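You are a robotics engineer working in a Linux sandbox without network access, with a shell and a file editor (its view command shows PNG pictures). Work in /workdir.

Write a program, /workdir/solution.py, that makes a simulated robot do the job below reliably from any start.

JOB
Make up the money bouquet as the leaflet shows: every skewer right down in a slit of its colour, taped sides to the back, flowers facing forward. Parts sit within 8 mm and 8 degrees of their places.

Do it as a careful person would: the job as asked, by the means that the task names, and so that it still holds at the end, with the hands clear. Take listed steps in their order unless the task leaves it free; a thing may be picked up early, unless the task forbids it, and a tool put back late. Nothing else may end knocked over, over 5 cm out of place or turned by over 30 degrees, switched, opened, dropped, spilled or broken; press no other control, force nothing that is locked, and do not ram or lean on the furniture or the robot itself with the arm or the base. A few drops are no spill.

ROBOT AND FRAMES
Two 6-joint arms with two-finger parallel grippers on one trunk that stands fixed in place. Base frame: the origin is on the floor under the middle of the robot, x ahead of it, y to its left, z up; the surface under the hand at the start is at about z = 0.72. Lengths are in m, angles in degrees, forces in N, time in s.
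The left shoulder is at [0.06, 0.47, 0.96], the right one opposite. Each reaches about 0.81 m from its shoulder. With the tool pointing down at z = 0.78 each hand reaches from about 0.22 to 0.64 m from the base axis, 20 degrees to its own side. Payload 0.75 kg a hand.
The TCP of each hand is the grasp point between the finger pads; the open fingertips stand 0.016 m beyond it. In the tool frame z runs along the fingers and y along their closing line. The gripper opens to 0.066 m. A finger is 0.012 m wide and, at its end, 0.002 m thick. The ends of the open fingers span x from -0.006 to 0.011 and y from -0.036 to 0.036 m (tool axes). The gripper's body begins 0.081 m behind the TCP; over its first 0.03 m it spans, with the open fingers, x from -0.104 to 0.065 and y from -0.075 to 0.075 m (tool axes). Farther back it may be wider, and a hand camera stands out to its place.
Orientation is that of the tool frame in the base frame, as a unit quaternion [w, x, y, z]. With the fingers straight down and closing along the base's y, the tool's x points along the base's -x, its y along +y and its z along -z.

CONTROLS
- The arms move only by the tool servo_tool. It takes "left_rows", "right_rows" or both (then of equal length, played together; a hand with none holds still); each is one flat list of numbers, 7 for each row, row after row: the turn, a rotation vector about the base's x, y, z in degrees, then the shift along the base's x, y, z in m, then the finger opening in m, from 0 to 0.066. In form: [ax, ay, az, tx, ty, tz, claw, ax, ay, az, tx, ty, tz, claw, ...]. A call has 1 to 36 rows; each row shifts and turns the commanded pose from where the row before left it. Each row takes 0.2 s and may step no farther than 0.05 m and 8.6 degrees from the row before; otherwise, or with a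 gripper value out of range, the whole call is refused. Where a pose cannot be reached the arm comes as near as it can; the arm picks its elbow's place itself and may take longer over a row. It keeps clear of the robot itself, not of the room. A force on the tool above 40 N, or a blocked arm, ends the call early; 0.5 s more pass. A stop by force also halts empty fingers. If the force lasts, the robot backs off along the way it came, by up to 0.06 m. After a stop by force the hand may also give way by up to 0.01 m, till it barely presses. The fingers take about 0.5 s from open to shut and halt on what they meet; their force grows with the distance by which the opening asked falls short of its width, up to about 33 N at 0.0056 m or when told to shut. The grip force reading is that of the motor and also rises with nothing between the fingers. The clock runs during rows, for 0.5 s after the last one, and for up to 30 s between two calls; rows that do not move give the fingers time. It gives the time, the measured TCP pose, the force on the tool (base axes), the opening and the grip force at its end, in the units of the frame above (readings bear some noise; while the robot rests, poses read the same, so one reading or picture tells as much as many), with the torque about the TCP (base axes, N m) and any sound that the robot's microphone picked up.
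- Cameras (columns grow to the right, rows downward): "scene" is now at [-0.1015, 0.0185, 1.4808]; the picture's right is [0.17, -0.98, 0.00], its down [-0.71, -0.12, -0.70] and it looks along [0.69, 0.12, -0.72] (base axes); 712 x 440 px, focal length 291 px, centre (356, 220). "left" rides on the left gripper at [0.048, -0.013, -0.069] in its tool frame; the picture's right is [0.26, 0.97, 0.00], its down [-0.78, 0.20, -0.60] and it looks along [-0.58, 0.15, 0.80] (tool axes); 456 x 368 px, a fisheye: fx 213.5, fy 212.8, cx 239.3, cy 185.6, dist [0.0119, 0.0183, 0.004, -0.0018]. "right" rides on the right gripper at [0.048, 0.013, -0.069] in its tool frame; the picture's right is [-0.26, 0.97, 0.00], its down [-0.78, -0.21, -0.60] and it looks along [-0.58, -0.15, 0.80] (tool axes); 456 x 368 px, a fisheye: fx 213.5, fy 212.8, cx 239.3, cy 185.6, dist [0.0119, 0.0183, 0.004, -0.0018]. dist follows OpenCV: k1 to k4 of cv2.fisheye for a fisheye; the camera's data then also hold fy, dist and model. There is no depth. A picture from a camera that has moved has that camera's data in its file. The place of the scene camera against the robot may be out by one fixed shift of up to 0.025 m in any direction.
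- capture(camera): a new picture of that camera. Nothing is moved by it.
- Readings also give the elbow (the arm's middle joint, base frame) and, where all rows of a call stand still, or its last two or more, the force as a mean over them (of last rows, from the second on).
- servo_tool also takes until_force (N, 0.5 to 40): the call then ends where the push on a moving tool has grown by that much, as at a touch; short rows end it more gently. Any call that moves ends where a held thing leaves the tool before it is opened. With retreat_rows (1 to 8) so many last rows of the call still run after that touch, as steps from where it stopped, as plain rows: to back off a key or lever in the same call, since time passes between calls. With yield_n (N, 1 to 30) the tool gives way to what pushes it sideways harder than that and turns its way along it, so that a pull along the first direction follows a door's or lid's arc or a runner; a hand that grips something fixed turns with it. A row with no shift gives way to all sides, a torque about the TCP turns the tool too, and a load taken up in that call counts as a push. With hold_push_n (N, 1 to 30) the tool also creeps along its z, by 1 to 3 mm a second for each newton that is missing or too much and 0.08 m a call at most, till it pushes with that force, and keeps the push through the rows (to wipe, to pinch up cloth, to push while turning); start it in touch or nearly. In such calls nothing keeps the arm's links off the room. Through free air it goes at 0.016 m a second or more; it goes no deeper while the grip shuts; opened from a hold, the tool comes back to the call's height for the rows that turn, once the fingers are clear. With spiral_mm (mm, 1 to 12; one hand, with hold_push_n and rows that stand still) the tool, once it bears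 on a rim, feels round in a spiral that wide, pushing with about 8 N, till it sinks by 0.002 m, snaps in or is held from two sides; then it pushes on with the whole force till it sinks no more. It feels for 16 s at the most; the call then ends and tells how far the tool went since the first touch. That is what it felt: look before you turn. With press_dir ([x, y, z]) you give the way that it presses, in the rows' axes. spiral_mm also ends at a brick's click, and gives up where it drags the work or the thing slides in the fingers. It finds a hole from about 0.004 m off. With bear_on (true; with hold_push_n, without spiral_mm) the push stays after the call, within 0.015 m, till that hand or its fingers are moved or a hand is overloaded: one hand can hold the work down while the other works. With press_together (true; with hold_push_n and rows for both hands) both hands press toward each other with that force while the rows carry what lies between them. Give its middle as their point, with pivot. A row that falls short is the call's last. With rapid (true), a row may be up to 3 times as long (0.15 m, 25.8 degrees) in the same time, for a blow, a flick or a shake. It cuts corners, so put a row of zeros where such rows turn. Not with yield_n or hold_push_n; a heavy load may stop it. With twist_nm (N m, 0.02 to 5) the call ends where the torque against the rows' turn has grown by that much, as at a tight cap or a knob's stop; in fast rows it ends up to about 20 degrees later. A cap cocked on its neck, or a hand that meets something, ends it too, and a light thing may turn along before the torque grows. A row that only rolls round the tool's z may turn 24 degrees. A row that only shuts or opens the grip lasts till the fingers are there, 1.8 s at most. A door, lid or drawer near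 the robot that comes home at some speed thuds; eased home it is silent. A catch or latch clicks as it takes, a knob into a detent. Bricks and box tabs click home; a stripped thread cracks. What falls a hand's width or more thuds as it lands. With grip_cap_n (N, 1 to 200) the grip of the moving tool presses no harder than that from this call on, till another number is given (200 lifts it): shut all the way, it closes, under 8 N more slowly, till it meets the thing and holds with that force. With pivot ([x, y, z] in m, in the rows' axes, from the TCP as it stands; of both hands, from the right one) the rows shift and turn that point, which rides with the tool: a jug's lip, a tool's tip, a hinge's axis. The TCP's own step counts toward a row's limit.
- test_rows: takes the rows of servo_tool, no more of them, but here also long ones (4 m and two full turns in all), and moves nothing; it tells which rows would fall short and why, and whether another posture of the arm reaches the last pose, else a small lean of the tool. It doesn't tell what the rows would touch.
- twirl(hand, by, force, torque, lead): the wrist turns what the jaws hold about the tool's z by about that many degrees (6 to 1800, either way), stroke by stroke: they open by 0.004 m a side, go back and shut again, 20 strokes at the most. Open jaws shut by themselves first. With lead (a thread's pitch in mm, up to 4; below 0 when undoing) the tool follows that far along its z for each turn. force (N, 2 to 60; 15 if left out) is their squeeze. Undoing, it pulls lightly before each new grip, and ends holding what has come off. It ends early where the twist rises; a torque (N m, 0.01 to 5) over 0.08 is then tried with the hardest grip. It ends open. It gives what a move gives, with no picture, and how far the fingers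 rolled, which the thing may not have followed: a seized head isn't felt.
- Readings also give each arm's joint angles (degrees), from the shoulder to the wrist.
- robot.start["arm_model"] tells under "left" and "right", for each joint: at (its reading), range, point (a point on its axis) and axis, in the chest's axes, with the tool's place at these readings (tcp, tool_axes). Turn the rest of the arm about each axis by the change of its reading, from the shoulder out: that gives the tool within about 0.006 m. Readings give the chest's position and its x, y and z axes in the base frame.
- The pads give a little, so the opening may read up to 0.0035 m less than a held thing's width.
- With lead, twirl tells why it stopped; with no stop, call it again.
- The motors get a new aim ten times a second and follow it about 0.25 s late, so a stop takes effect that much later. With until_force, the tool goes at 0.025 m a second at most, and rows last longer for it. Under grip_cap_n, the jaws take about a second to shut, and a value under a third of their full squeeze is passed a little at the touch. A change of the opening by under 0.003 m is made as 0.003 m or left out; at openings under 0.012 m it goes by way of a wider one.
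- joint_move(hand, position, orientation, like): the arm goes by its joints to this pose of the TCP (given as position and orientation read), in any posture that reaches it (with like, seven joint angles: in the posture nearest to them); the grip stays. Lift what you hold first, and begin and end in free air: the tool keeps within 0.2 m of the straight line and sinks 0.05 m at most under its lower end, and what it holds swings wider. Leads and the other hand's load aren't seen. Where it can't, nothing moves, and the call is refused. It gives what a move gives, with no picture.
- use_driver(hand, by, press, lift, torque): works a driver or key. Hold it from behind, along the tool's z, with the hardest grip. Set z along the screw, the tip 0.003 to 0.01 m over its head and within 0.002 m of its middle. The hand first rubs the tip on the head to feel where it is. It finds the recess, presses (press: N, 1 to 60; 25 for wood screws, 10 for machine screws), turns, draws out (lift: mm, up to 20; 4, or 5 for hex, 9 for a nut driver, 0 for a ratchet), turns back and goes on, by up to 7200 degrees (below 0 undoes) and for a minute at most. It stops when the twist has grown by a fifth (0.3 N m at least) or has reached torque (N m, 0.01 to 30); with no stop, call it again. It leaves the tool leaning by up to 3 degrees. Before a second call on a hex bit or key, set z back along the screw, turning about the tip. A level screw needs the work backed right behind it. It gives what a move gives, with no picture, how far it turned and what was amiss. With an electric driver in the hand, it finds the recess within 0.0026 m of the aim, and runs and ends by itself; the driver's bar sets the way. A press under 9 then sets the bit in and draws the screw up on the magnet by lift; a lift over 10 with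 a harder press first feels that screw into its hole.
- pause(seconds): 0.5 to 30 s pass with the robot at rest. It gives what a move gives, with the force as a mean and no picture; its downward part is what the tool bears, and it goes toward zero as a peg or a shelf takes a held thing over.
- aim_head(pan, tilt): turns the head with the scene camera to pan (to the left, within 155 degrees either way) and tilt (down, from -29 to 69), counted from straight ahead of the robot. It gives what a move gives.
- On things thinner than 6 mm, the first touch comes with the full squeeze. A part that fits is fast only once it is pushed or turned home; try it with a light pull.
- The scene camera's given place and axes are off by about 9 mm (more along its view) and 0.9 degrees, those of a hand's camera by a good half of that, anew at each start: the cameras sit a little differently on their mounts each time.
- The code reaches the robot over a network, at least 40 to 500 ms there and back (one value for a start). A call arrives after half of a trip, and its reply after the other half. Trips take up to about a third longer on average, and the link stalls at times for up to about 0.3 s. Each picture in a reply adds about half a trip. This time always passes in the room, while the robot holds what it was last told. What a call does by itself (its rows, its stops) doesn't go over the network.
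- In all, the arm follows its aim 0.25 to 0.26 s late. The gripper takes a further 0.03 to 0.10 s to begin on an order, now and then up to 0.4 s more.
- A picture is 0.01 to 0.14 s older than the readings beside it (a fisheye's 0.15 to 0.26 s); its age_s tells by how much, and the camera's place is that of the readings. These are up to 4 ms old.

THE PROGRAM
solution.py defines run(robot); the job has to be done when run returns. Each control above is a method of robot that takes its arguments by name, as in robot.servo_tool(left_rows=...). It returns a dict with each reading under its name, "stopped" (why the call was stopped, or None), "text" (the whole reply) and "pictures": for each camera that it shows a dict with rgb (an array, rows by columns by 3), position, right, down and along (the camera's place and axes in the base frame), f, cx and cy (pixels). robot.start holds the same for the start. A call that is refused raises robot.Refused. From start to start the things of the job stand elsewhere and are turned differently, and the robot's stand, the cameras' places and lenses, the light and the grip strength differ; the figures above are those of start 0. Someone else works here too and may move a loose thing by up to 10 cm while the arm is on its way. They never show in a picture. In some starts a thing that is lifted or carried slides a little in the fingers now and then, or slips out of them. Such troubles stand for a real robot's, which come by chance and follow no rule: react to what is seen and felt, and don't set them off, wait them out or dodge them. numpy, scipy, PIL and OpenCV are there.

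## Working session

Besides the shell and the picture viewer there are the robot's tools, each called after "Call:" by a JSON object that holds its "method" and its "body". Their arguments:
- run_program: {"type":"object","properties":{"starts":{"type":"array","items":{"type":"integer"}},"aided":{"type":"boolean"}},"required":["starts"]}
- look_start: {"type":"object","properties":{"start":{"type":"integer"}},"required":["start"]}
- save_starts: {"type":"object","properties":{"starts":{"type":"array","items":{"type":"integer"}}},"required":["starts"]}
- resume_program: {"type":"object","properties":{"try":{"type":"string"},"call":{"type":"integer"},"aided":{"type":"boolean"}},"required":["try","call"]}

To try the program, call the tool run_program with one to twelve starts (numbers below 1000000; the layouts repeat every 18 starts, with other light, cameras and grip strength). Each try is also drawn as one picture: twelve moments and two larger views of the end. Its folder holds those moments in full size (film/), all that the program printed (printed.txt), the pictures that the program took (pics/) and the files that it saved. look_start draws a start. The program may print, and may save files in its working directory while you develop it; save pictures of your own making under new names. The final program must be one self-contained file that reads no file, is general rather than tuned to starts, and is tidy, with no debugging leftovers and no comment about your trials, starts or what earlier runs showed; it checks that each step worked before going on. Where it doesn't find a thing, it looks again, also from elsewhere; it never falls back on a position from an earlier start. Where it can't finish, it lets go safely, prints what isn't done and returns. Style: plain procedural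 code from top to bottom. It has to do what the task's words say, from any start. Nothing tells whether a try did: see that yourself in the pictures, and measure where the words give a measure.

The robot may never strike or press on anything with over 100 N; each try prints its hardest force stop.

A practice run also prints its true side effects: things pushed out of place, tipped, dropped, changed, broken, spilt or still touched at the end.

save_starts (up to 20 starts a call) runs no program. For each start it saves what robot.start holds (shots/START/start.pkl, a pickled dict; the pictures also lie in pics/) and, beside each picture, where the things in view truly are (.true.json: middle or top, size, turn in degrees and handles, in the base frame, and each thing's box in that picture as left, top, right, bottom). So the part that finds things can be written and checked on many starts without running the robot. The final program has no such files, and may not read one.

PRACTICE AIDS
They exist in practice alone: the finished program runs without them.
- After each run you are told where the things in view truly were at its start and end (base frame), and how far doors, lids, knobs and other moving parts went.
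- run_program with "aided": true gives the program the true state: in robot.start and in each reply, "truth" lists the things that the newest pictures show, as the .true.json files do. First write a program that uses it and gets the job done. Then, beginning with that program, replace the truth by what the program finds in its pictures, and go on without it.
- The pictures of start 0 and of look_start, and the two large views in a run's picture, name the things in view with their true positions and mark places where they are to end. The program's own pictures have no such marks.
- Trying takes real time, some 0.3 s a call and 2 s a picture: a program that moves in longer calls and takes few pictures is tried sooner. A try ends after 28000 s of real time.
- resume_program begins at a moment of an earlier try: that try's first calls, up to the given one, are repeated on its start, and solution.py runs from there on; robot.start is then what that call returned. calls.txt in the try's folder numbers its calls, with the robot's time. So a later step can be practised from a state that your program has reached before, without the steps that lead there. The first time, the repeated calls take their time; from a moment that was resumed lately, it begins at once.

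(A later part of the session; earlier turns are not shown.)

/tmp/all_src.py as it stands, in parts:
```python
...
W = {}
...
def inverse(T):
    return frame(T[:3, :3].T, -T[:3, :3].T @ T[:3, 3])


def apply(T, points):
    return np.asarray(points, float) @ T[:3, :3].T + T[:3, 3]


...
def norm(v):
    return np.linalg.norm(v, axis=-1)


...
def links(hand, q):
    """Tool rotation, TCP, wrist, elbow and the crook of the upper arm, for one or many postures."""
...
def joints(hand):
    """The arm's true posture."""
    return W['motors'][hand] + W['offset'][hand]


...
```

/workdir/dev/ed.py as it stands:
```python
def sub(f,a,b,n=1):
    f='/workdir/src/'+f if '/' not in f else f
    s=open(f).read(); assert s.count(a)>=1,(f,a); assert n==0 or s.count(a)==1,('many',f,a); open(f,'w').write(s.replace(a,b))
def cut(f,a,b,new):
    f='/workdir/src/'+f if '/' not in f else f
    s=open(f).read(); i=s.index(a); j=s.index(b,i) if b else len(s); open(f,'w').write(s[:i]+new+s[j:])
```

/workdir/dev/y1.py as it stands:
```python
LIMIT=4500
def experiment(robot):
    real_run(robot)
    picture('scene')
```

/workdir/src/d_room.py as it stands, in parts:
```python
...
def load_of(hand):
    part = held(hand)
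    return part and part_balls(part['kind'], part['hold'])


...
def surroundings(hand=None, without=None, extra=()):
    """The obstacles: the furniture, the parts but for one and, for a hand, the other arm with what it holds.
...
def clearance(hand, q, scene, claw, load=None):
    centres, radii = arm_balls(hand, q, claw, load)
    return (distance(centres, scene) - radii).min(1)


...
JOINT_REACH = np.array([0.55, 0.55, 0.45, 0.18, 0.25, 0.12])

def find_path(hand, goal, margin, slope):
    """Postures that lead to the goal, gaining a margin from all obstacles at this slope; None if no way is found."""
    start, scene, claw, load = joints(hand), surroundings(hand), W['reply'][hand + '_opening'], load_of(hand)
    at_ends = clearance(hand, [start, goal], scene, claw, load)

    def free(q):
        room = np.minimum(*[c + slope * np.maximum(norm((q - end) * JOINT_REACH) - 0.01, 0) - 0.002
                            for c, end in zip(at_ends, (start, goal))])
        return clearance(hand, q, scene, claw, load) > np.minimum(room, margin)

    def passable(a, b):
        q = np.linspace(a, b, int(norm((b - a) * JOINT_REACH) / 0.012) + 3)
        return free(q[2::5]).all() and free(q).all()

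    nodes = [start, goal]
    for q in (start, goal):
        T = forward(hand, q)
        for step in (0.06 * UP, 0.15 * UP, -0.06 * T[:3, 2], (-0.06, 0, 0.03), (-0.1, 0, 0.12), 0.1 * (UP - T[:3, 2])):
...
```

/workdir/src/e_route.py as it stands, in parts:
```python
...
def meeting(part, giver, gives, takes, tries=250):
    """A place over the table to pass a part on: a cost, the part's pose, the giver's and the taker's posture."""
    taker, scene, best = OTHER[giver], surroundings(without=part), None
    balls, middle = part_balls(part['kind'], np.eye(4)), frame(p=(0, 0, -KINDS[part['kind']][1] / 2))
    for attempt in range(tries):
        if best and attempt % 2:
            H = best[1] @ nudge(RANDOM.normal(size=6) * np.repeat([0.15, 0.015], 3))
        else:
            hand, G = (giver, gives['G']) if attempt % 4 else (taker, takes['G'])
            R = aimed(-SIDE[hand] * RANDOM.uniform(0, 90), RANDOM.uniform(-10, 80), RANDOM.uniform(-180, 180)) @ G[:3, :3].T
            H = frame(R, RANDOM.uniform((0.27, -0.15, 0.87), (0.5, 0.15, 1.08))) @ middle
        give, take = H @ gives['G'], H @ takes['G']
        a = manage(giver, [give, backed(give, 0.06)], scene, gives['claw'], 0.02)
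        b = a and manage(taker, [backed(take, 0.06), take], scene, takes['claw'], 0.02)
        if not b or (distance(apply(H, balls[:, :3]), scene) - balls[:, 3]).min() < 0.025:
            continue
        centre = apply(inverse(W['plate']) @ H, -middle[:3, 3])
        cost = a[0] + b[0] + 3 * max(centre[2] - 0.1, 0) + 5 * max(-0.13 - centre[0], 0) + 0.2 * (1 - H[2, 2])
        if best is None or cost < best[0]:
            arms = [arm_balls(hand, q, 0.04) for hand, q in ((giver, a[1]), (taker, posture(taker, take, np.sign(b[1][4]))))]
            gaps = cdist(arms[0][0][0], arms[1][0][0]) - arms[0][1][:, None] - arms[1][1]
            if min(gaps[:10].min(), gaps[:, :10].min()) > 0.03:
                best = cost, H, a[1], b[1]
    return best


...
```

```bash
cd /workdir && cat src/h_find.py && cat dev/dbg.py
```

```text
# ---------------------------------------------------------------- finding the parts

# Each kind's telling colour (see chroma), its spread, and the stretch of the part that shows it.
TINTS = {'note': (0.22, -0.08, 0.15, 0.15, 0.13, 0.2), 'wafers': (0.12, 1.7, 0.17, 0.8, 0.1, 0.18),
         'crackers': (-0.04, 0.27, 0.2, 0.09, 0.126, 0.163), 'sweet': (0.25, -0.37, 0.14, 0.14, 0.12, 0.145),
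         'owl': (-0.08, -0.36, 0.13, 0.14, 0.095, 0.115), 'greeting': (-0.47, -0.33, 0.2, 0.14, 0.085, 0.125),
         'red daisy': (1.05, -0.08, 0.35, 0.22, 0.08, 0.12), 'orange daisy': (0.43, 0.9, 0.16, 0.33, 0.08, 0.12)}
WOOD = (0.34, 0.33, 0.16, 0.14)


def like_tint(pic, colours, tint):
    a, b = chroma(pic, colours)
    return np.float32(np.exp(-((a - tint[0]) / tint[2]) ** 2 - ((b - tint[1]) / tint[3]) ** 2))


def in_frame(pic, points):
    """Which points lie in the picture, and not behind the camera's own fingers."""
    pixels, (rows, columns) = project(pic, points), pic['image'].shape[:2]
    ahead = unit(points - pic['camera'][:3, 3]) @ pic['camera'][:3, 2] > 0.5
    inside = (pixels > 0).all(-1) & (pixels < (columns - 1, rows - 1)).all(-1)
    return ahead & inside & (sample(pic['open'], pixels) > 0.5)


def table_grid(cell, height, half_width=0.36):
    return apply(W['plate'], level_grid(0.28, half_width, cell) + (0, 0, height))


def wood_map(pictures, grid):
    """How surely a wooden rack stands at the points of a grid at the racks' height."""
    wood, seen = 0, 0.1
    for pic in pictures:
        way, like = grid - pic['camera'][:3, 3], like_tint(pic, pic['image'], WOOD)
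        low = grid + UP * (RACK_DROP - TABLE_DROP + 0.003)
        weight = in_frame(pic, grid) * in_frame(pic, low) * np.maximum(-unit(way)[..., 2], 0) * (0.3 / norm(way)) ** 2
        wood = wood + weight * (np.minimum(sample(like, project(pic, grid)), sample(like, project(pic, low))) > 0.15)
        seen = seen + weight
    return wood / seen


def stick_votes(pic, grid):
    """How clearly a picture shows an upright skewer at each point of a grid, and from which way it sees it."""
    like = np.float32(like_stick(pic, pic['image'], 'note'))
    stripes = np.maximum(cv2.GaussianBlur(like, (0, 0), 1.2) - cv2.GaussianBlur(like, (0, 0), 5), 0)
    votes = np.mean([np.minimum(sample(stripes, project(pic, grid + UP * z)) / 0.12, 1) for z in (0.008, 0.017, 0.026)], 0)
    way = grid - pic['camera'][:3, 3]
    return votes ** 2 * norm(way[..., :2]) / norm(way) * (way @ pic['camera'][:3, 2] > 0), unit(way[..., :2])


def crossing(votes, ways):
    """How strongly votes come from more than one direction."""
    xx, yy, xy = [(votes * ways[..., i] * ways[..., j]).sum(0) for i, j in ((0, 0), (1, 1), (0, 1))]
    return (xx + yy) / 2 - np.hypot((xx - yy) / 2, xy)


def body_match(kind, T, pictures, either_side=False):
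    """How well the pictures show a kind's colour where a part at pose T would have it."""
    y, z = np.meshgrid(np.linspace(-0.42, 0.42, 9) * KINDS[kind][3], np.linspace(*TINTS[kind][4:], 9))
    points, shares = apply(T, np.stack([0 * y + STICK_HALF[0] - KINDS[kind][4] / 2, y, z], -1)), [(0, 0.25)]
    for pic in pictures:
        way, seen = points[4, 4] - pic['camera'][:3, 3], in_frame(pic, points)
        facing = abs(unit(way) @ T[:3, 0]) if either_side or kind == 'note' else unit(way) @ T[:3, 0]
        if facing > 0.15 and seen.mean() > 0.3:
            like = like_tint(pic, sample(pic['image'], project(pic, points[seen])), TINTS[kind])
            shares.append((like.mean(), facing * seen.mean() * 0.3 / norm(way)))
    return np.average([share for share, _ in shares], weights=[weight for _, weight in shares])


def standing_parts(pictures, kinds, taken=()):
    """Kinds and poses of the parts that are seen to stand in the racks, away from places that are taken."""
    grid = table_grid(0.002, -RACK_DROP)
    wood = ndimage.grey_closing(wood_map(pictures, grid[::2, ::2]), 7).repeat(2, 0).repeat(2, 1)[:grid.shape[0], :grid.shape[1]]
    votes, ways = map(np.array, zip(*[stick_votes(pic, grid[wood > 0.15]) for pic in pictures]))
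    strength = np.zeros(wood.shape)
    strength[wood > 0.15] = crossing(votes, ways)
    peaks = ((strength == ndimage.maximum_filter(strength, 11)) & (strength > 0.05))[wood > 0.15]
    spots, votes, ways = grid[wood > 0.15][peaks], votes[:, peaks], ways[:, peaks]
    poses = [frame(W['plate'][:3, :3], spot - UP * RACK_DEPTH) for spot in spots]
    match = {kind: np.sqrt([body_match(kind, T, pictures) for T in poses]) for kind in KINDS if 'daisy' not in kind}
    match = {kind: match[kind] - 0.4 * np.max([match[other] for other in match if other != kind], 0) for kind in match}
    kinds, taken, found = list(kinds), list(taken), []
    while kinds and poses:
        for spot in taken:
            votes = votes * (norm((spots - spot)[:, :2]) > 0.04)
        score = np.array([match[kind] for kind in kinds]) * np.clip(crossing(votes, ways) / 0.8, 0, 1) ** 0.3
        row, best = np.unravel_index(score.argmax(), score.shape)
        if score[row, best] < 0.09:
            break
        found.append((kinds.pop(row), poses[best]))
        taken.append(spots[best])
        aside = ((spots - spots[best])[:, :2] @ ((0, 1), (-1, 0)) @ ways[:, best].T).T
        votes = votes * np.where(abs(aside) < 0.007, 0.4, 1)
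    return found


def rack_boxes(pictures, spots):
    """Boxes for the wooden racks in which skewers stand at these places: each grows as long as it meets wood."""
    cell = 0.004
    grid = table_grid(cell, -RACK_DROP)
    wood, flat, boxes = wood_map(pictures, grid), apply(inverse(W['plate']), grid)[..., :2], []
    spots = apply(inverse(W['plate']), np.reshape(spots, (-1, 3)))[:, :2]
    for own in [spots[spots[:, 1] * side > 0] for side in (-1, 1)]:
        if len(own):
            ends = np.array([own.min(0) - 0.012, own.max(0) + 0.012])
            for _, end, axis in product(range(60), (0, 1), (0, 1)):
                strip, step = ends.copy(), (2 * end - 1) * cell
                strip[:, axis] = sorted((ends[end, axis], ends[end, axis] + step))
                inside = ((flat > strip[0]) & (flat <= strip[1])).all(-1)
                if inside.any() and wood[inside].mean() > 0.25:
                    ends[end, axis] += step
            boxes.append(box(W['plate'], (*ends[0] - 0.002, -0.1), (*ends[1] + 0.002, -RACK_DROP)))
    return boxes


def colour_spots(pictures, kind):
    """Places low over the table where views from several sides show a kind's colour, best first."""
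    grid = np.concatenate([table_grid(0.008, z, 0.44).reshape(-1, 3) for z in np.arange(0.008 - TABLE_DROP, 0.03, 0.012)])
    crossing = np.zeros((len(grid), 3, 3))
    for pic in pictures:
        like, way = like_tint(pic, pic['image'], TINTS[kind]), grid - pic['camera'][:3, 3]
        pixels = project(pic, grid)
        size = np.clip(np.log2(0.008 * pic['f'] / norm(way)), 1, 4)
        votes = sum(sample(cv2.GaussianBlur(like, (0, 0), 2 ** k), pixels) * np.maximum(1 - abs(size - k), 0) for k in (1, 2, 3, 4))
        hit = (votes > 0.08) & (way @ pic['camera'][:3, 2] > 0)
        crossing[hit] += votes[hit, None, None] * (np.eye(3) - unit(way[hit])[:, :, None] * unit(way[hit])[:, None])
    score, spots = np.linalg.eigvalsh(crossing)[:, 0], []
    known = [box(W['plate'], (-0.03, -0.05, -0.01), (0.04, 0.05, 0))] + [part_boxes(part['kind'], pose_of(part))[1] for part in W['parts']]
    score[distance(grid, obstacles(known)) < 0.012] = 0
    while len(spots) < 6 and score.max() > 0.015:
        spots.append((grid[score.argmax()], score.max()))
        score[norm(grid - spots[-1][0]) < 0.05] = 0
    return spots


def stick_match(pictures, kind, poses):
    """How well the best few pictures show a bare skewer where each of some poses would have it."""
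    line = poses[:, None, :3, 3] + poses[:, None, :3, 2] * np.linspace(0.004, KINDS[kind][2] - 0.01, 12)[:, None]
    scores = []
    for pic in pictures:
        if ('stripes', kind) not in pic:
            like = np.float32(like_stick(pic, pic['image'], kind))
            pic['stripes', kind] = cv2.dilate(cv2.GaussianBlur(like, (0, 0), 1.5) - cv2.GaussianBlur(like, (0, 0), 9), np.ones((5, 5)))
        scores.append((np.clip(sample(pic['stripes', kind], project(pic, line)), 0, 0.3) * in_frame(pic, line)).mean(1))
    return np.sort(scores, 0)[-3:].mean(0)


def lying_pose(pictures, kind, centre):
    """How well a skewer is seen to run out from a body at centre, and the part's pose, taped side up, that fits best."""
    reach, poses = np.mean(TINTS[kind][4:]), []
    for heading, pitch, height in product(range(0, 360, 3), range(-24, 25, 8), (-0.006, 0.006)):
        T = frame(spin(2, heading) @ spin(1, pitch - 90), centre + UP * height) @ frame(p=(0, 0, -reach))
        if T[2, 3] > W['plate'][2, 3] - TABLE_DROP - 0.008:
            poses.append(T)
    poses = np.array(poses)
    score = stick_match(pictures, kind, poses) * (1 - 0.3 * abs(poses[:, 2, 2]))
    return score.max(), poses[score.argmax()]


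def loose_parts(pictures, kind):
    """Where a part of this kind may lie: how surely it is seen and its pose, best first."""
    options = []
    for spot, strength in colour_spots(pictures, kind) if len(pictures) > 1 else []:
        quality, T = lying_pose(pictures, kind, spot)
        options.append((min(strength / 0.15, 1) ** 0.5 * quality, T))
    return sorted(options, key=first, reverse=True)


def taped_side_seen(pictures, kind, T):
    """How clearly the skewer is seen to run on over the body of a lying part."""
    y, z = np.meshgrid(np.linspace(-0.006, 0.006, 9), KINDS[kind][2] + np.linspace(0.007, 0.018, 6))
    points = apply(T, np.stack([0 * y, y, z], -1))
    return np.median([like_stick(pic, sample(pic['image'], project(pic, points)), kind).mean(0).max()
                      for pic in pictures if in_frame(pic, points).all()] or [0])


def hand_for(spot):
    return 'left' if apply(inverse(W['plate']), spot)[1] > 0 else 'right'


def views_of(spot, hand, count, near=0.16, far=0.3, spread=0.04, without=None):
    """Pictures of the surroundings of a spot from different sides."""
    pictures, targets = [], spot + spread * np.array([(0, 0, 0), (1, 0, 0), (-1, 0, 0), (0, 1, 0), (0, -1, 0)])
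    for _ in range(count):
        earlier = [unit(pic['camera'][:3, 3] - spot) for pic in pictures]
        pic = look(hand, targets, around(spot, near, far),
                   lambda q, eye: (0.6 * effort(hand, q) + 4 * norm(eye - spot)
                                   + 4 * max([unit(eye - spot) @ way - 0.6 for way in earlier] + [0])),
                   surroundings(hand, without=without))
        pictures += [pic] if pic else []
    return pictures


def settle_pose(pictures, kind, T):
    """A lying part's pose, refined on its skewer and with the right side up; None if the pictures do not bear it out."""
    span = bare_span({'kind': kind, 'sunk': 0})
    for reach, swing in ((0.014, 0.3), (0.005, 0.08)):
        sightings = [(pic['camera'][:3, 3], find_stick(pic, T, kind, span, reach, swing)) for pic in pictures]
        sightings = [(eye, ways) for eye, ways in sightings if ways]
        if len(sightings) < 2:
            return None
        T, _, _, agreeing = fit_stick(kind, T, sightings, reach / 2, swing / 2)
        # The point may be hidden: the body's colour tells, too, how far along its line the part lies.
        T = raised(T, max(np.arange(-10, 11) * 0.003, key=lambda s: body_match(kind, raised(T, s), pictures, True) * (1 - 8 * abs(s))))
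    if body_match(kind, T, pictures, True) < 0.12 * ('daisy' in kind):
        return None
    T = T if taped_side_seen(pictures, kind, T) > 0.25 else T @ frame(spin(2, 180))
    flat, _, _, fitting = fit_stick(kind, laid_flat(kind, T), sightings, 0.01, 0.1)
    return flat if len(fitting) >= len(agreeing) and lies_flat(kind, flat) and abs(flat[2, 3] - T[2, 3]) < 0.02 else T


def look_closer(kind, T):
    """Look at a lying part from near by; it is noted if it is really there."""
    spot = apply(T, (0, 0, 0.07)) + UP * 0.01
    park(OTHER[hand_for(spot)])
    pictures = views_of(spot, hand_for(spot), 3, 0.15, 0.28, 0.035)
    for guess in [T] + [guess for quality, guess in loose_parts(pictures, kind)[:1] if quality > 0.08]:
        T = settle_pose(pictures, kind, guess)
        if T is not None:
            add_part(kind, T, 0)
            return True
    return False


def missing_kinds():
    kinds = ['note'] * 4 + list(KINDS)
    for part in W['parts']:
        kinds.remove(part['kind'])
    return kinds


def note_standing(pictures):
    kinds = [kind for kind in missing_kinds() if 'daisy' not in kind]
    for kind, T in standing_parts(pictures, kinds, [part['pose'][:3, 3] for part in W['parts']]):
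        add_part(kind, T, RACK_DEPTH)


NOOKS = [(-0.15, 0.1), (0.17, 0.17), (0.02, 0.15), (0.17, 0.29), (-0.1, 0.28), (0.03, 0.28)]


def search(kind, pictures):
    """Find a part of this kind: in the pictures given, else by looking into one nook of the table after another."""
    nooks = [apply(W['plate'], (x, side * y, 0.02 - TABLE_DROP)) for side in (-1, 1) for x, y in NOOKS]
    if kind in W['last_seen']:
        last = np.r_[W['last_seen'][kind][:2], W['plate'][2, 3] - 0.02]
        nooks = [last, last] + sorted(nooks, key=lambda spot: norm(spot - last))
    count, pictures, tried = missing_kinds().count(kind), list(pictures), []
    for spot in [None] + nooks:
        if spot is not None:
            park(OTHER[hand_for(spot)])
            pictures += views_of(spot, hand_for(spot), 2, 0.2, 0.35, 0.05)
        if pictures and 'daisy' not in kind:
            note_standing(pictures)
        if missing_kinds().count(kind) < count:
            return
        for quality, T in loose_parts(pictures, kind)[:2]:
            if quality > 0.1 and sum(norm(apply(T, (0, 0, 0.1)) - place) < 0.03 for place in tried) < 2:
                tried.append(apply(T, (0, 0, 0.1)))
                if look_closer(kind, T):
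                    return
    raise Trouble('the %s is nowhere to be seen' % kind)


def survey(pictures):
    """Find the racks and all the parts."""
    for _ in range(3):
        pictures += survey_pictures()
        note_standing(pictures)
        if all('daisy' in kind for kind in missing_kinds()):
            break
    beside = [box(W['plate'], (-0.25, 0.37, -0.1), (0.3, 1, 0.06))]
    W['racks'] = rack_boxes(pictures, [part['pose'][:3, 3] for part in W['parts']]) + beside
    for kind in missing_kinds():
        try:
            if kind in missing_kinds():
                search(kind, pictures)
        except Trouble as trouble:
            print(trouble)


def find_in_hand(part):
    """Look for a held part that may have swung or slid in the fingers; False if it is not there."""
    hand, pinch = part['hand'], frame(p=(0, 0, 0.007))
    pictures = [picture(hand)] + views_of(apply(tool(hand), pinch[:3, 3]), OTHER[hand], 3, 0.22, 0.34, 0.05, part)
    holds = [pinch @ frame(spin(1, angle)) @ inverse(pinch) @ raised(part['hold'], slide)
             for angle in range(-180, 180, 2) for slide in (0, -0.015, 0.015)]
    poses = tool(hand) @ np.array(holds)
    score = stick_match(pictures, part['kind'], poses)
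    best = max(np.argsort(-score)[:40], key=lambda i: score[i] * body_match(part['kind'], poses[i], pictures, True) ** 0.25)
    part['hold'] = holds[best]
    return score[best] > 0.04 and examine(part, OTHER[hand], 0.007, 0.05)


# ---- development wrappers
import builtins, pickle, time, copy
np.set_printoptions(precision=1, suppress=True, linewidth=200)
LAST={}; T0=time.time(); LIMIT=1e9
LOGF=open('log.txt','w'); REC=[]
def log(*a): builtins.print(*a,file=LOGF,flush=True)
def print(*a): log('!!',*a,'t',W['reply']['time'],'pic',npic()-1,'call',LAST.get('calls'))
def npic(): return sum(r[0]=='pic' for r in REC)
class Enough(Exception): pass
_follow=follow
def follow(hand,path,step=0.03,**o):
    b=joints(hand); ok=_follow(hand,path,step,**o); r=W['reply']
    REC.append(('move',hand,b,path[-1],W['command'][hand],W['motors'][hand],W['way'][hand].copy(),W['offset'][hand].copy(),r[hand+'_force'],r[hand+'_torque'],ok))
    T=forward(hand,path[-1])
    if W.get('verbose',0) or not ok: log('  mv',hand[0],'t',r['time'],'to',T[:3,3]*1000,'err',(tool(hand)[:3,3]-T[:3,3])*1000,np.degrees(rotvec(tool(hand)[:3,:3]@T[:3,:3].T)),'F',r[hand+'_force'],'w',r[hand+'_opening'],'' if ok else 'STOP')
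    return ok
_picture=picture
def picture(name):
    p=_picture(name); p['index']=npic()
    REC.append(('pic',name,p['camera'].copy(),{h:tool(h) for h in HANDS},dict(claws={h:W['reply'][h+'_opening'] for h in HANDS},motors={h:W['motors'][h].copy() for h in HANDS},truth=LAST.get('truth'),parts=copy.deepcopy(W.get('parts')),plate=W.get('plate'),time=W['reply']['time'],call=LAST['calls'])))
    return p
def dump(): pickle.dump((REC,{k:v for k,v in W.items() if k not in('robot','reply','grasps')}),open('rec.pkl','wb'))
class Spy:
    def __init__(s,r): s.r=r; s.start=r.start; s.Refused=r.Refused
    def call(s,k,a):
        if time.time()-T0>LIMIT: raise Enough()
        try: return getattr(s.r,k)(**a)
        except s.Refused as e: log('REFUSED',k,str(e)[:300]); raise
    def __getattr__(s,k):
        def f(**a):
            r=s.call(k,a); LAST['calls']=LAST.get('calls',0)+1
            if k=='capture':
                LAST['truth']=r.get('truth')
                for t in LAST['truth'] or []:
                    if t['name'].startswith('wrapped'): LAST.setdefault('foot',t['centre'])
            if r.get('sound'): log('SOUND',r.get('time'),r['sound'],'call',LAST['calls'])
            if r.get('stopped') or any('out of reach' in x for x in r): log('STOPPED',r.get('time'),k,r.get('stopped'),[r[x] for x in r if 'out of reach' in x],'call',LAST['calls'])
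            return r
        return f
real_run=run
def run(robot):
    try: experiment(Spy(robot))
    except Enough: log('time limit')
    except Exception:
        import traceback; log(traceback.format_exc())
    finally: checkpoint('end'); dump()
NAMES={'banknote':'note','yellow w':'wafers','green cr':'crackers','purple sweet on':'sweet','black ow':'owl','blue gre':'greeting','red silk':'red daisy','orange s':'orange daisy'}
def kind_of(t): return next((v for k,v in NAMES.items() if t['name'].startswith(k) and 'carton' not in t['name']),None)
def frame_off():
    f=LAST.get('foot'); return W['plate'][:3,3]-(f[0]-0.049,f[1],0.797) if f is not None else np.zeros(3)
def middle(kind): _,L,b,w,th=KINDS[kind]; return np.array((0.0012-th/2,0,L/2))
def nearest_truth(part):
    tr=[t for t in (LAST.get('truth') or []) if kind_of(t)==part['kind']]; c=apply(pose_of(part),middle(part['kind']))
    return min(tr,key=lambda t:norm(t['centre']-c),default=None)
def vs_truth(part):
    t=nearest_truth(part); T=pose_of(part)
    if not t: return 'no truth'
    return 'true-est %s tilt %d/%.0f yaw %d'%((t['centre']+frame_off()-apply(T,middle(part['kind'])))*1000,t['tilt'],np.degrees(np.arccos(T[2,2])),t['yaw'])
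def true_in_slit(part,slit):
    t=nearest_truth(part)
    return 'TRUE %s tilt %d/%.0f'%((apply(inverse(slit_frame(slit)),t['centre']+frame_off())-middle(part['kind']))*1000,t['tilt'],np.degrees(np.arccos(slit_frame(slit)[2,2]))) if t else ''
def gname(g):
    G=g['G']; z=G[:3,2]
    if g['style']=='rim': return 'rim(%s,k%.0f,p%.0f,%s)'%('face' if z[0]>0 else 'back',np.degrees(np.arctan(G[2,1]/G[1,1])),np.degrees(np.arcsin(np.clip(np.hypot(z[1],z[2]),0,1))*-np.sign(z[2])),'u' if G[2,0]<0 else 'f')
    return '%s(s%.0f,%s%.0f,%s)'%(g['style'],g['height']*1000,'p' if g['style']!='face' else 'a',np.degrees(np.arctan2(-z[2],z[0] if g['style']!='face' else z[1])),('u' if G[2,0]<0 else 'f')+skname(g))
def skname(g): return '' if 'skew' not in g or g.get('real') else '<%.0f,%.0f>'%tuple(np.degrees(rotvec(g['skew'][:3,:3]))[[0,2]])
def checkpoint(tag=''):
    n=LAST.get('calls',0); REC.append(('check',n,copy.deepcopy({k:v for k,v in W.items() if k not in('robot','reply','grasps')}),copy.deepcopy(LAST.get('foot')))); log('CHECK',n,tag,'t',W['reply']['time'],'real %.0f cpu %.0f'%(time.time()-T0,time.process_time()),'pic',npic())
def wrap(name,after=None,before=None):
    f=globals()[name]
    def g(*a,**k):
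        if before: before(*a,**k)
        r=f(*a,**k)
        if after: after(r,*a,**k)
        return r
    globals()[name]=g
wrap('find_stick',lambda r,pic,T,kind,span,reach,swing: REC.append(('find',pic['index'],pic['camera'].copy(),T.copy(),kind,span,reach,swing,r)) or FITS.append('' if r else '%dx'%pic['index']))
FITS=[]
def after_fit(r,kind,T,s,*a):
    d=gap(T,r[0]); LAST['fit']='rot %s tip %s sd %.1f %.1f %s'%(np.degrees(d[:2]),d[3:]*1000,r[1]*1000,r[2]*1000,''.join(str(len(ways)) for _,ways in s))
wrap('fit_stick',after_fit)
def fresh_fit(*a,**k): FITS.clear(); LAST['fit']=''; LAST['p0']=npic()
wrap('examine',lambda r,part,hand,*a,**k: log('  examine',hand[0],r,'pic %d-%d'%(LAST['p0'],npic()-1),*filter(None,FITS),LAST['fit'],vs_truth(part)),fresh_fit)
wrap('glance',lambda r,part,hand,*a,**k: log('  glance',hand[0],r,'pic',npic()-1,LAST['fit'],vs_truth(part)),fresh_fit)
wrap('seen_depth',lambda r,part,hand,eyes: log('  depth',hand[0],r and round(r*1000,1),'pic',npic()-1,LAST['fit'],true_in_slit(part,part['slit'])),fresh_fit)
wrap('grip',lambda r,hand,o,**k: o<0.001 and not k and log('  grip',hand[0],r,W['reply'][hand+'_gripper_force']))
TIPS=[]
wrap('tip_in',lambda r,slit,part: TIPS.append(r*1000))
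wrap('peck',lambda r,part,slit,aim: log('  enter',r,*[t-np.r_[aim,0]*1000 for t in TIPS],'call',LAST['calls']),lambda *a: TIPS.clear())
wrap('gone_in',lambda r,part,slit: log('  in_mouth',r,'call',LAST['calls'],true_in_slit(part,slit) if by_body(part['grasp']) and part['sunk'] else ''))
GL=[]
wrap('follow',lambda r,hand,*a,**k: held(hand) and GL.append(pose_of(held(hand))[:3,3]))
wrap('slide',lambda r,part,mouth,goal: log('  slide to %.0f:'%(goal*1000),*['%.0f'%(apply(inverse(mouth),p)[2]*1000) for p in GL],'aside',apply(inverse(mouth),pose_of(part)[:3,3])[:2]*1000),lambda *a: GL.clear())
wrap('step_aside',None,lambda hand: log('  step_aside',hand[0],'call',LAST['calls']))
wrap('home_in',lambda r,hand,*a,**k: norm(r)>0.002 and log('  home',hand[0],r*1000))
wrap('best_pick',lambda r,part,slit: log(' PICK',part['kind'],r and (r[1],round(float(r[0]),1),' > '.join(map(gname,r[2])))))
wrap('pass_on',None,lambda part,takes: log(' PASS',part['hand'][0],gname(as_held(part)),'>',gname(takes),'call',LAST['calls']))
wrap('put_in',None,lambda part,slit: log(' PUT',part['hand'][0],gname(as_held(part)),'call',LAST['calls']))
wrap('take',None,lambda part,hand,grasp,lightly=False: lightly and log(' PRESS',hand[0],gname(grasp),'call',LAST['calls']))
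wrap('find_in_hand',lambda r,part: log('  find_in_hand',r,vs_truth(part)))
wrap('loose_parts',lambda r,pics,kind: log('  loose',kind,len(pics),*['%.2f %s'%(q,(apply(T,(0,0,0.1))-W['plate'][:3,3])*1000) for q,T in r[:2]],'pic',npic()-1))
wrap('settle_pose',lambda r,pics,kind,T: log('  settle',r is not None and ('down' if r[2,0]>0 else 'UP','tape %.2f body %.2f'%(taped_side_seen(pics,kind,r),body_match(kind,r,pics,True)),vs_truth(dict(kind=kind,hand=None,pose=r)))))
wrap('add_part',lambda r,kind,T,sunk: log('  add',kind,(T[:3,3]-W['plate'][:3,3])*1000))
wrap('survey',lambda r,p: log('racks',*[np.r_[apply(inverse(W['plate']),T[:3,3])-h,apply(inverse(W['plate']),T[:3,3])+h][[0,1,3,4]]*1000 for T,h in W['racks'][:-1]]),lambda p: log('plate',W['plate'][:3,3]*1000,'off',frame_off()*1000,len(p),'offsets',*[np.degrees(W['offset'][h]) for h in HANDS]))
wrap('fill',lambda r,slit: log('SLIT',slit,'done' if r else 'FAILED'),lambda slit: checkpoint('slit %d'%slit))
_by=by_joints
def by_joints(hand,q):
    b=joints(hand); t=W['reply']['time']; ok=_by(hand,q)
    if not ok or abs(joints(hand)-q).max()>0.04: log('  jm',hand[0],ok,'%.1fs'%(W['reply']['time']-t),np.degrees(q-b),'err',np.degrees(joints(hand)-q),W['reply']['stopped'])
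    return ok
```

```bash
cd /workdir && cat > /tmp/e1.py <<'EOF'
import sys; sys.path.insert(0,'dev')
from ed import *
sub('src/d_room.py','''def find_path(hand, goal, margin, slope):
    """Postures that lead to the goal, gaining a margin from all obstacles at this slope; None if no way is found."""
    start, scene, claw, load = joints(hand), surroundings(hand), W['reply'][hand + '_opening'], load_of(hand)
    at_ends = clearance(hand, [start, goal], scene, claw, load)

    def free(q):
        room = np.minimum(*[c + slope * np.maximum(norm((q - end) * JOINT_REACH) - 0.01, 0) - 0.002
                            for c, end in zip(at_ends, (start, goal))])
        return clearance(hand, q, scene, claw, load) > np.minimum(room, margin)
''','''def overhang(hand, q, load):
    """How far a load strays, at each of some postures, from low over the table, where it could be found if it fell."""
    if load is None:
        return np.zeros(len(q))
    R, tcp = links(hand, q)[:2]
    x, _, z = apply(inverse(W['plate']), tcp + R @ load[:, :3].mean(0)).T
    return np.maximum.reduce([-0.16 - x, x - 0.12, z - 0.22, 0 * x])


def find_path(hand, goal, margin, slope):
    """Postures that lead to the goal, gaining a margin from all obstacles at this slope; None if no way is found."""
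    start, scene, claw, load = joints(hand), surroundings(hand), W['reply'][hand + '_opening'], load_of(hand)
    at_ends = clearance(hand, [start, goal], scene, claw, load)
    leeway = overhang(hand, [start, goal], load).max() + 0.0025 / margin ** 2 / 100

    def free(q):
        room = np.minimum(*[c + slope * np.maximum(norm((q - end) * JOINT_REACH) - 0.01, 0) - 0.002
                            for c, end in zip(at_ends, (start, goal))])
        return (clearance(hand, q, scene, claw, load) > np.minimum(room, margin)) & (overhang(hand, q, load) < leeway)
''')
sub('src/d_room.py',"0.0025 / margin ** 2 / 100","0.01 / slope - 0.01")
sub('src/e_route.py',"""        if best is None or cost < best[0]:
            arms""","""        if centre[0] > -0.175 and (best is None or cost < best[0]):
            arms""")
EOF
python3 /tmp/e1.py && bash dev/mk.sh dev/y1.py && mkdir -p bak/036 && cp -r src bak/036/ && cat dev/w1.py | head -40; cat dev/bad.py
```

```text
"""w1.py starts: the plan for every slit in the true world"""
exec(open('/workdir/dev/lib.py').read())
fresh(0); W['grasps']={k:grasps(k) for k in KINDS}; print({k:len(v) for k,v in W['grasps'].items()})
slits=eval(os.environ.get('SL','range(12)'))
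for st in map(int,sys.argv[1:]):
    true_world(st); W.pop('routes',None); out=[]; t0=time.time()
    for slit in range(12):
        p=part_for(slit); ghost=p is None
        if ghost: p=dict(kind=kind_for(slit),hand=None,slit=None,tried=[],sunk=0,pose=frame(p=(0,0,5))); W['parts'].append(p)
        if slit in slits:
            ins=routes_into(p,slit)['left']; r=None if ghost else best_pick(p,slit)
            if r:
                h=r[1] if len(r[2])%2 else OTHER[r[1]]; w=way_in(p,slit,h,r[2][-1],surroundings(without=p))
                out.append('%d:%s %s d%.0f'%(slit,r[1][0].upper(),'>'.join(gname(g) if g is r[2][-1] or slit>9 else g['style'] for g in r[2]).replace('front','F').replace('face','f').replace('edge','e'),w[2]*1000))
            else: out.append('%d:%s ins%d'%(slit,'ghost' if ghost else 'NONE',len(ins)))
        p['pose']=raised(slit_frame(slit),-SLIT_DEPTH); p['slit']=slit; p['sunk']=SLIT_DEPTH
    print('==',st,'%.0fs'%(time.time()-t0),' | '.join(out),flush=True)
"""bad.py RUN [width]: only the slits with something unusual"""
import sys,subprocess,re
out=subprocess.run(['python3','/workdir/dev/sum.py',sys.argv[1],'0','11',sys.argv[2] if len(sys.argv)>2 else '420'],capture_output=True,text=True).stdout
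for l in out.splitlines():
    if l.startswith('==') or re.search(r'!\[(?!! the bouquet)|STOP|E-|M-|PRESS|SND|time|Trace| x',l): print(l)
```

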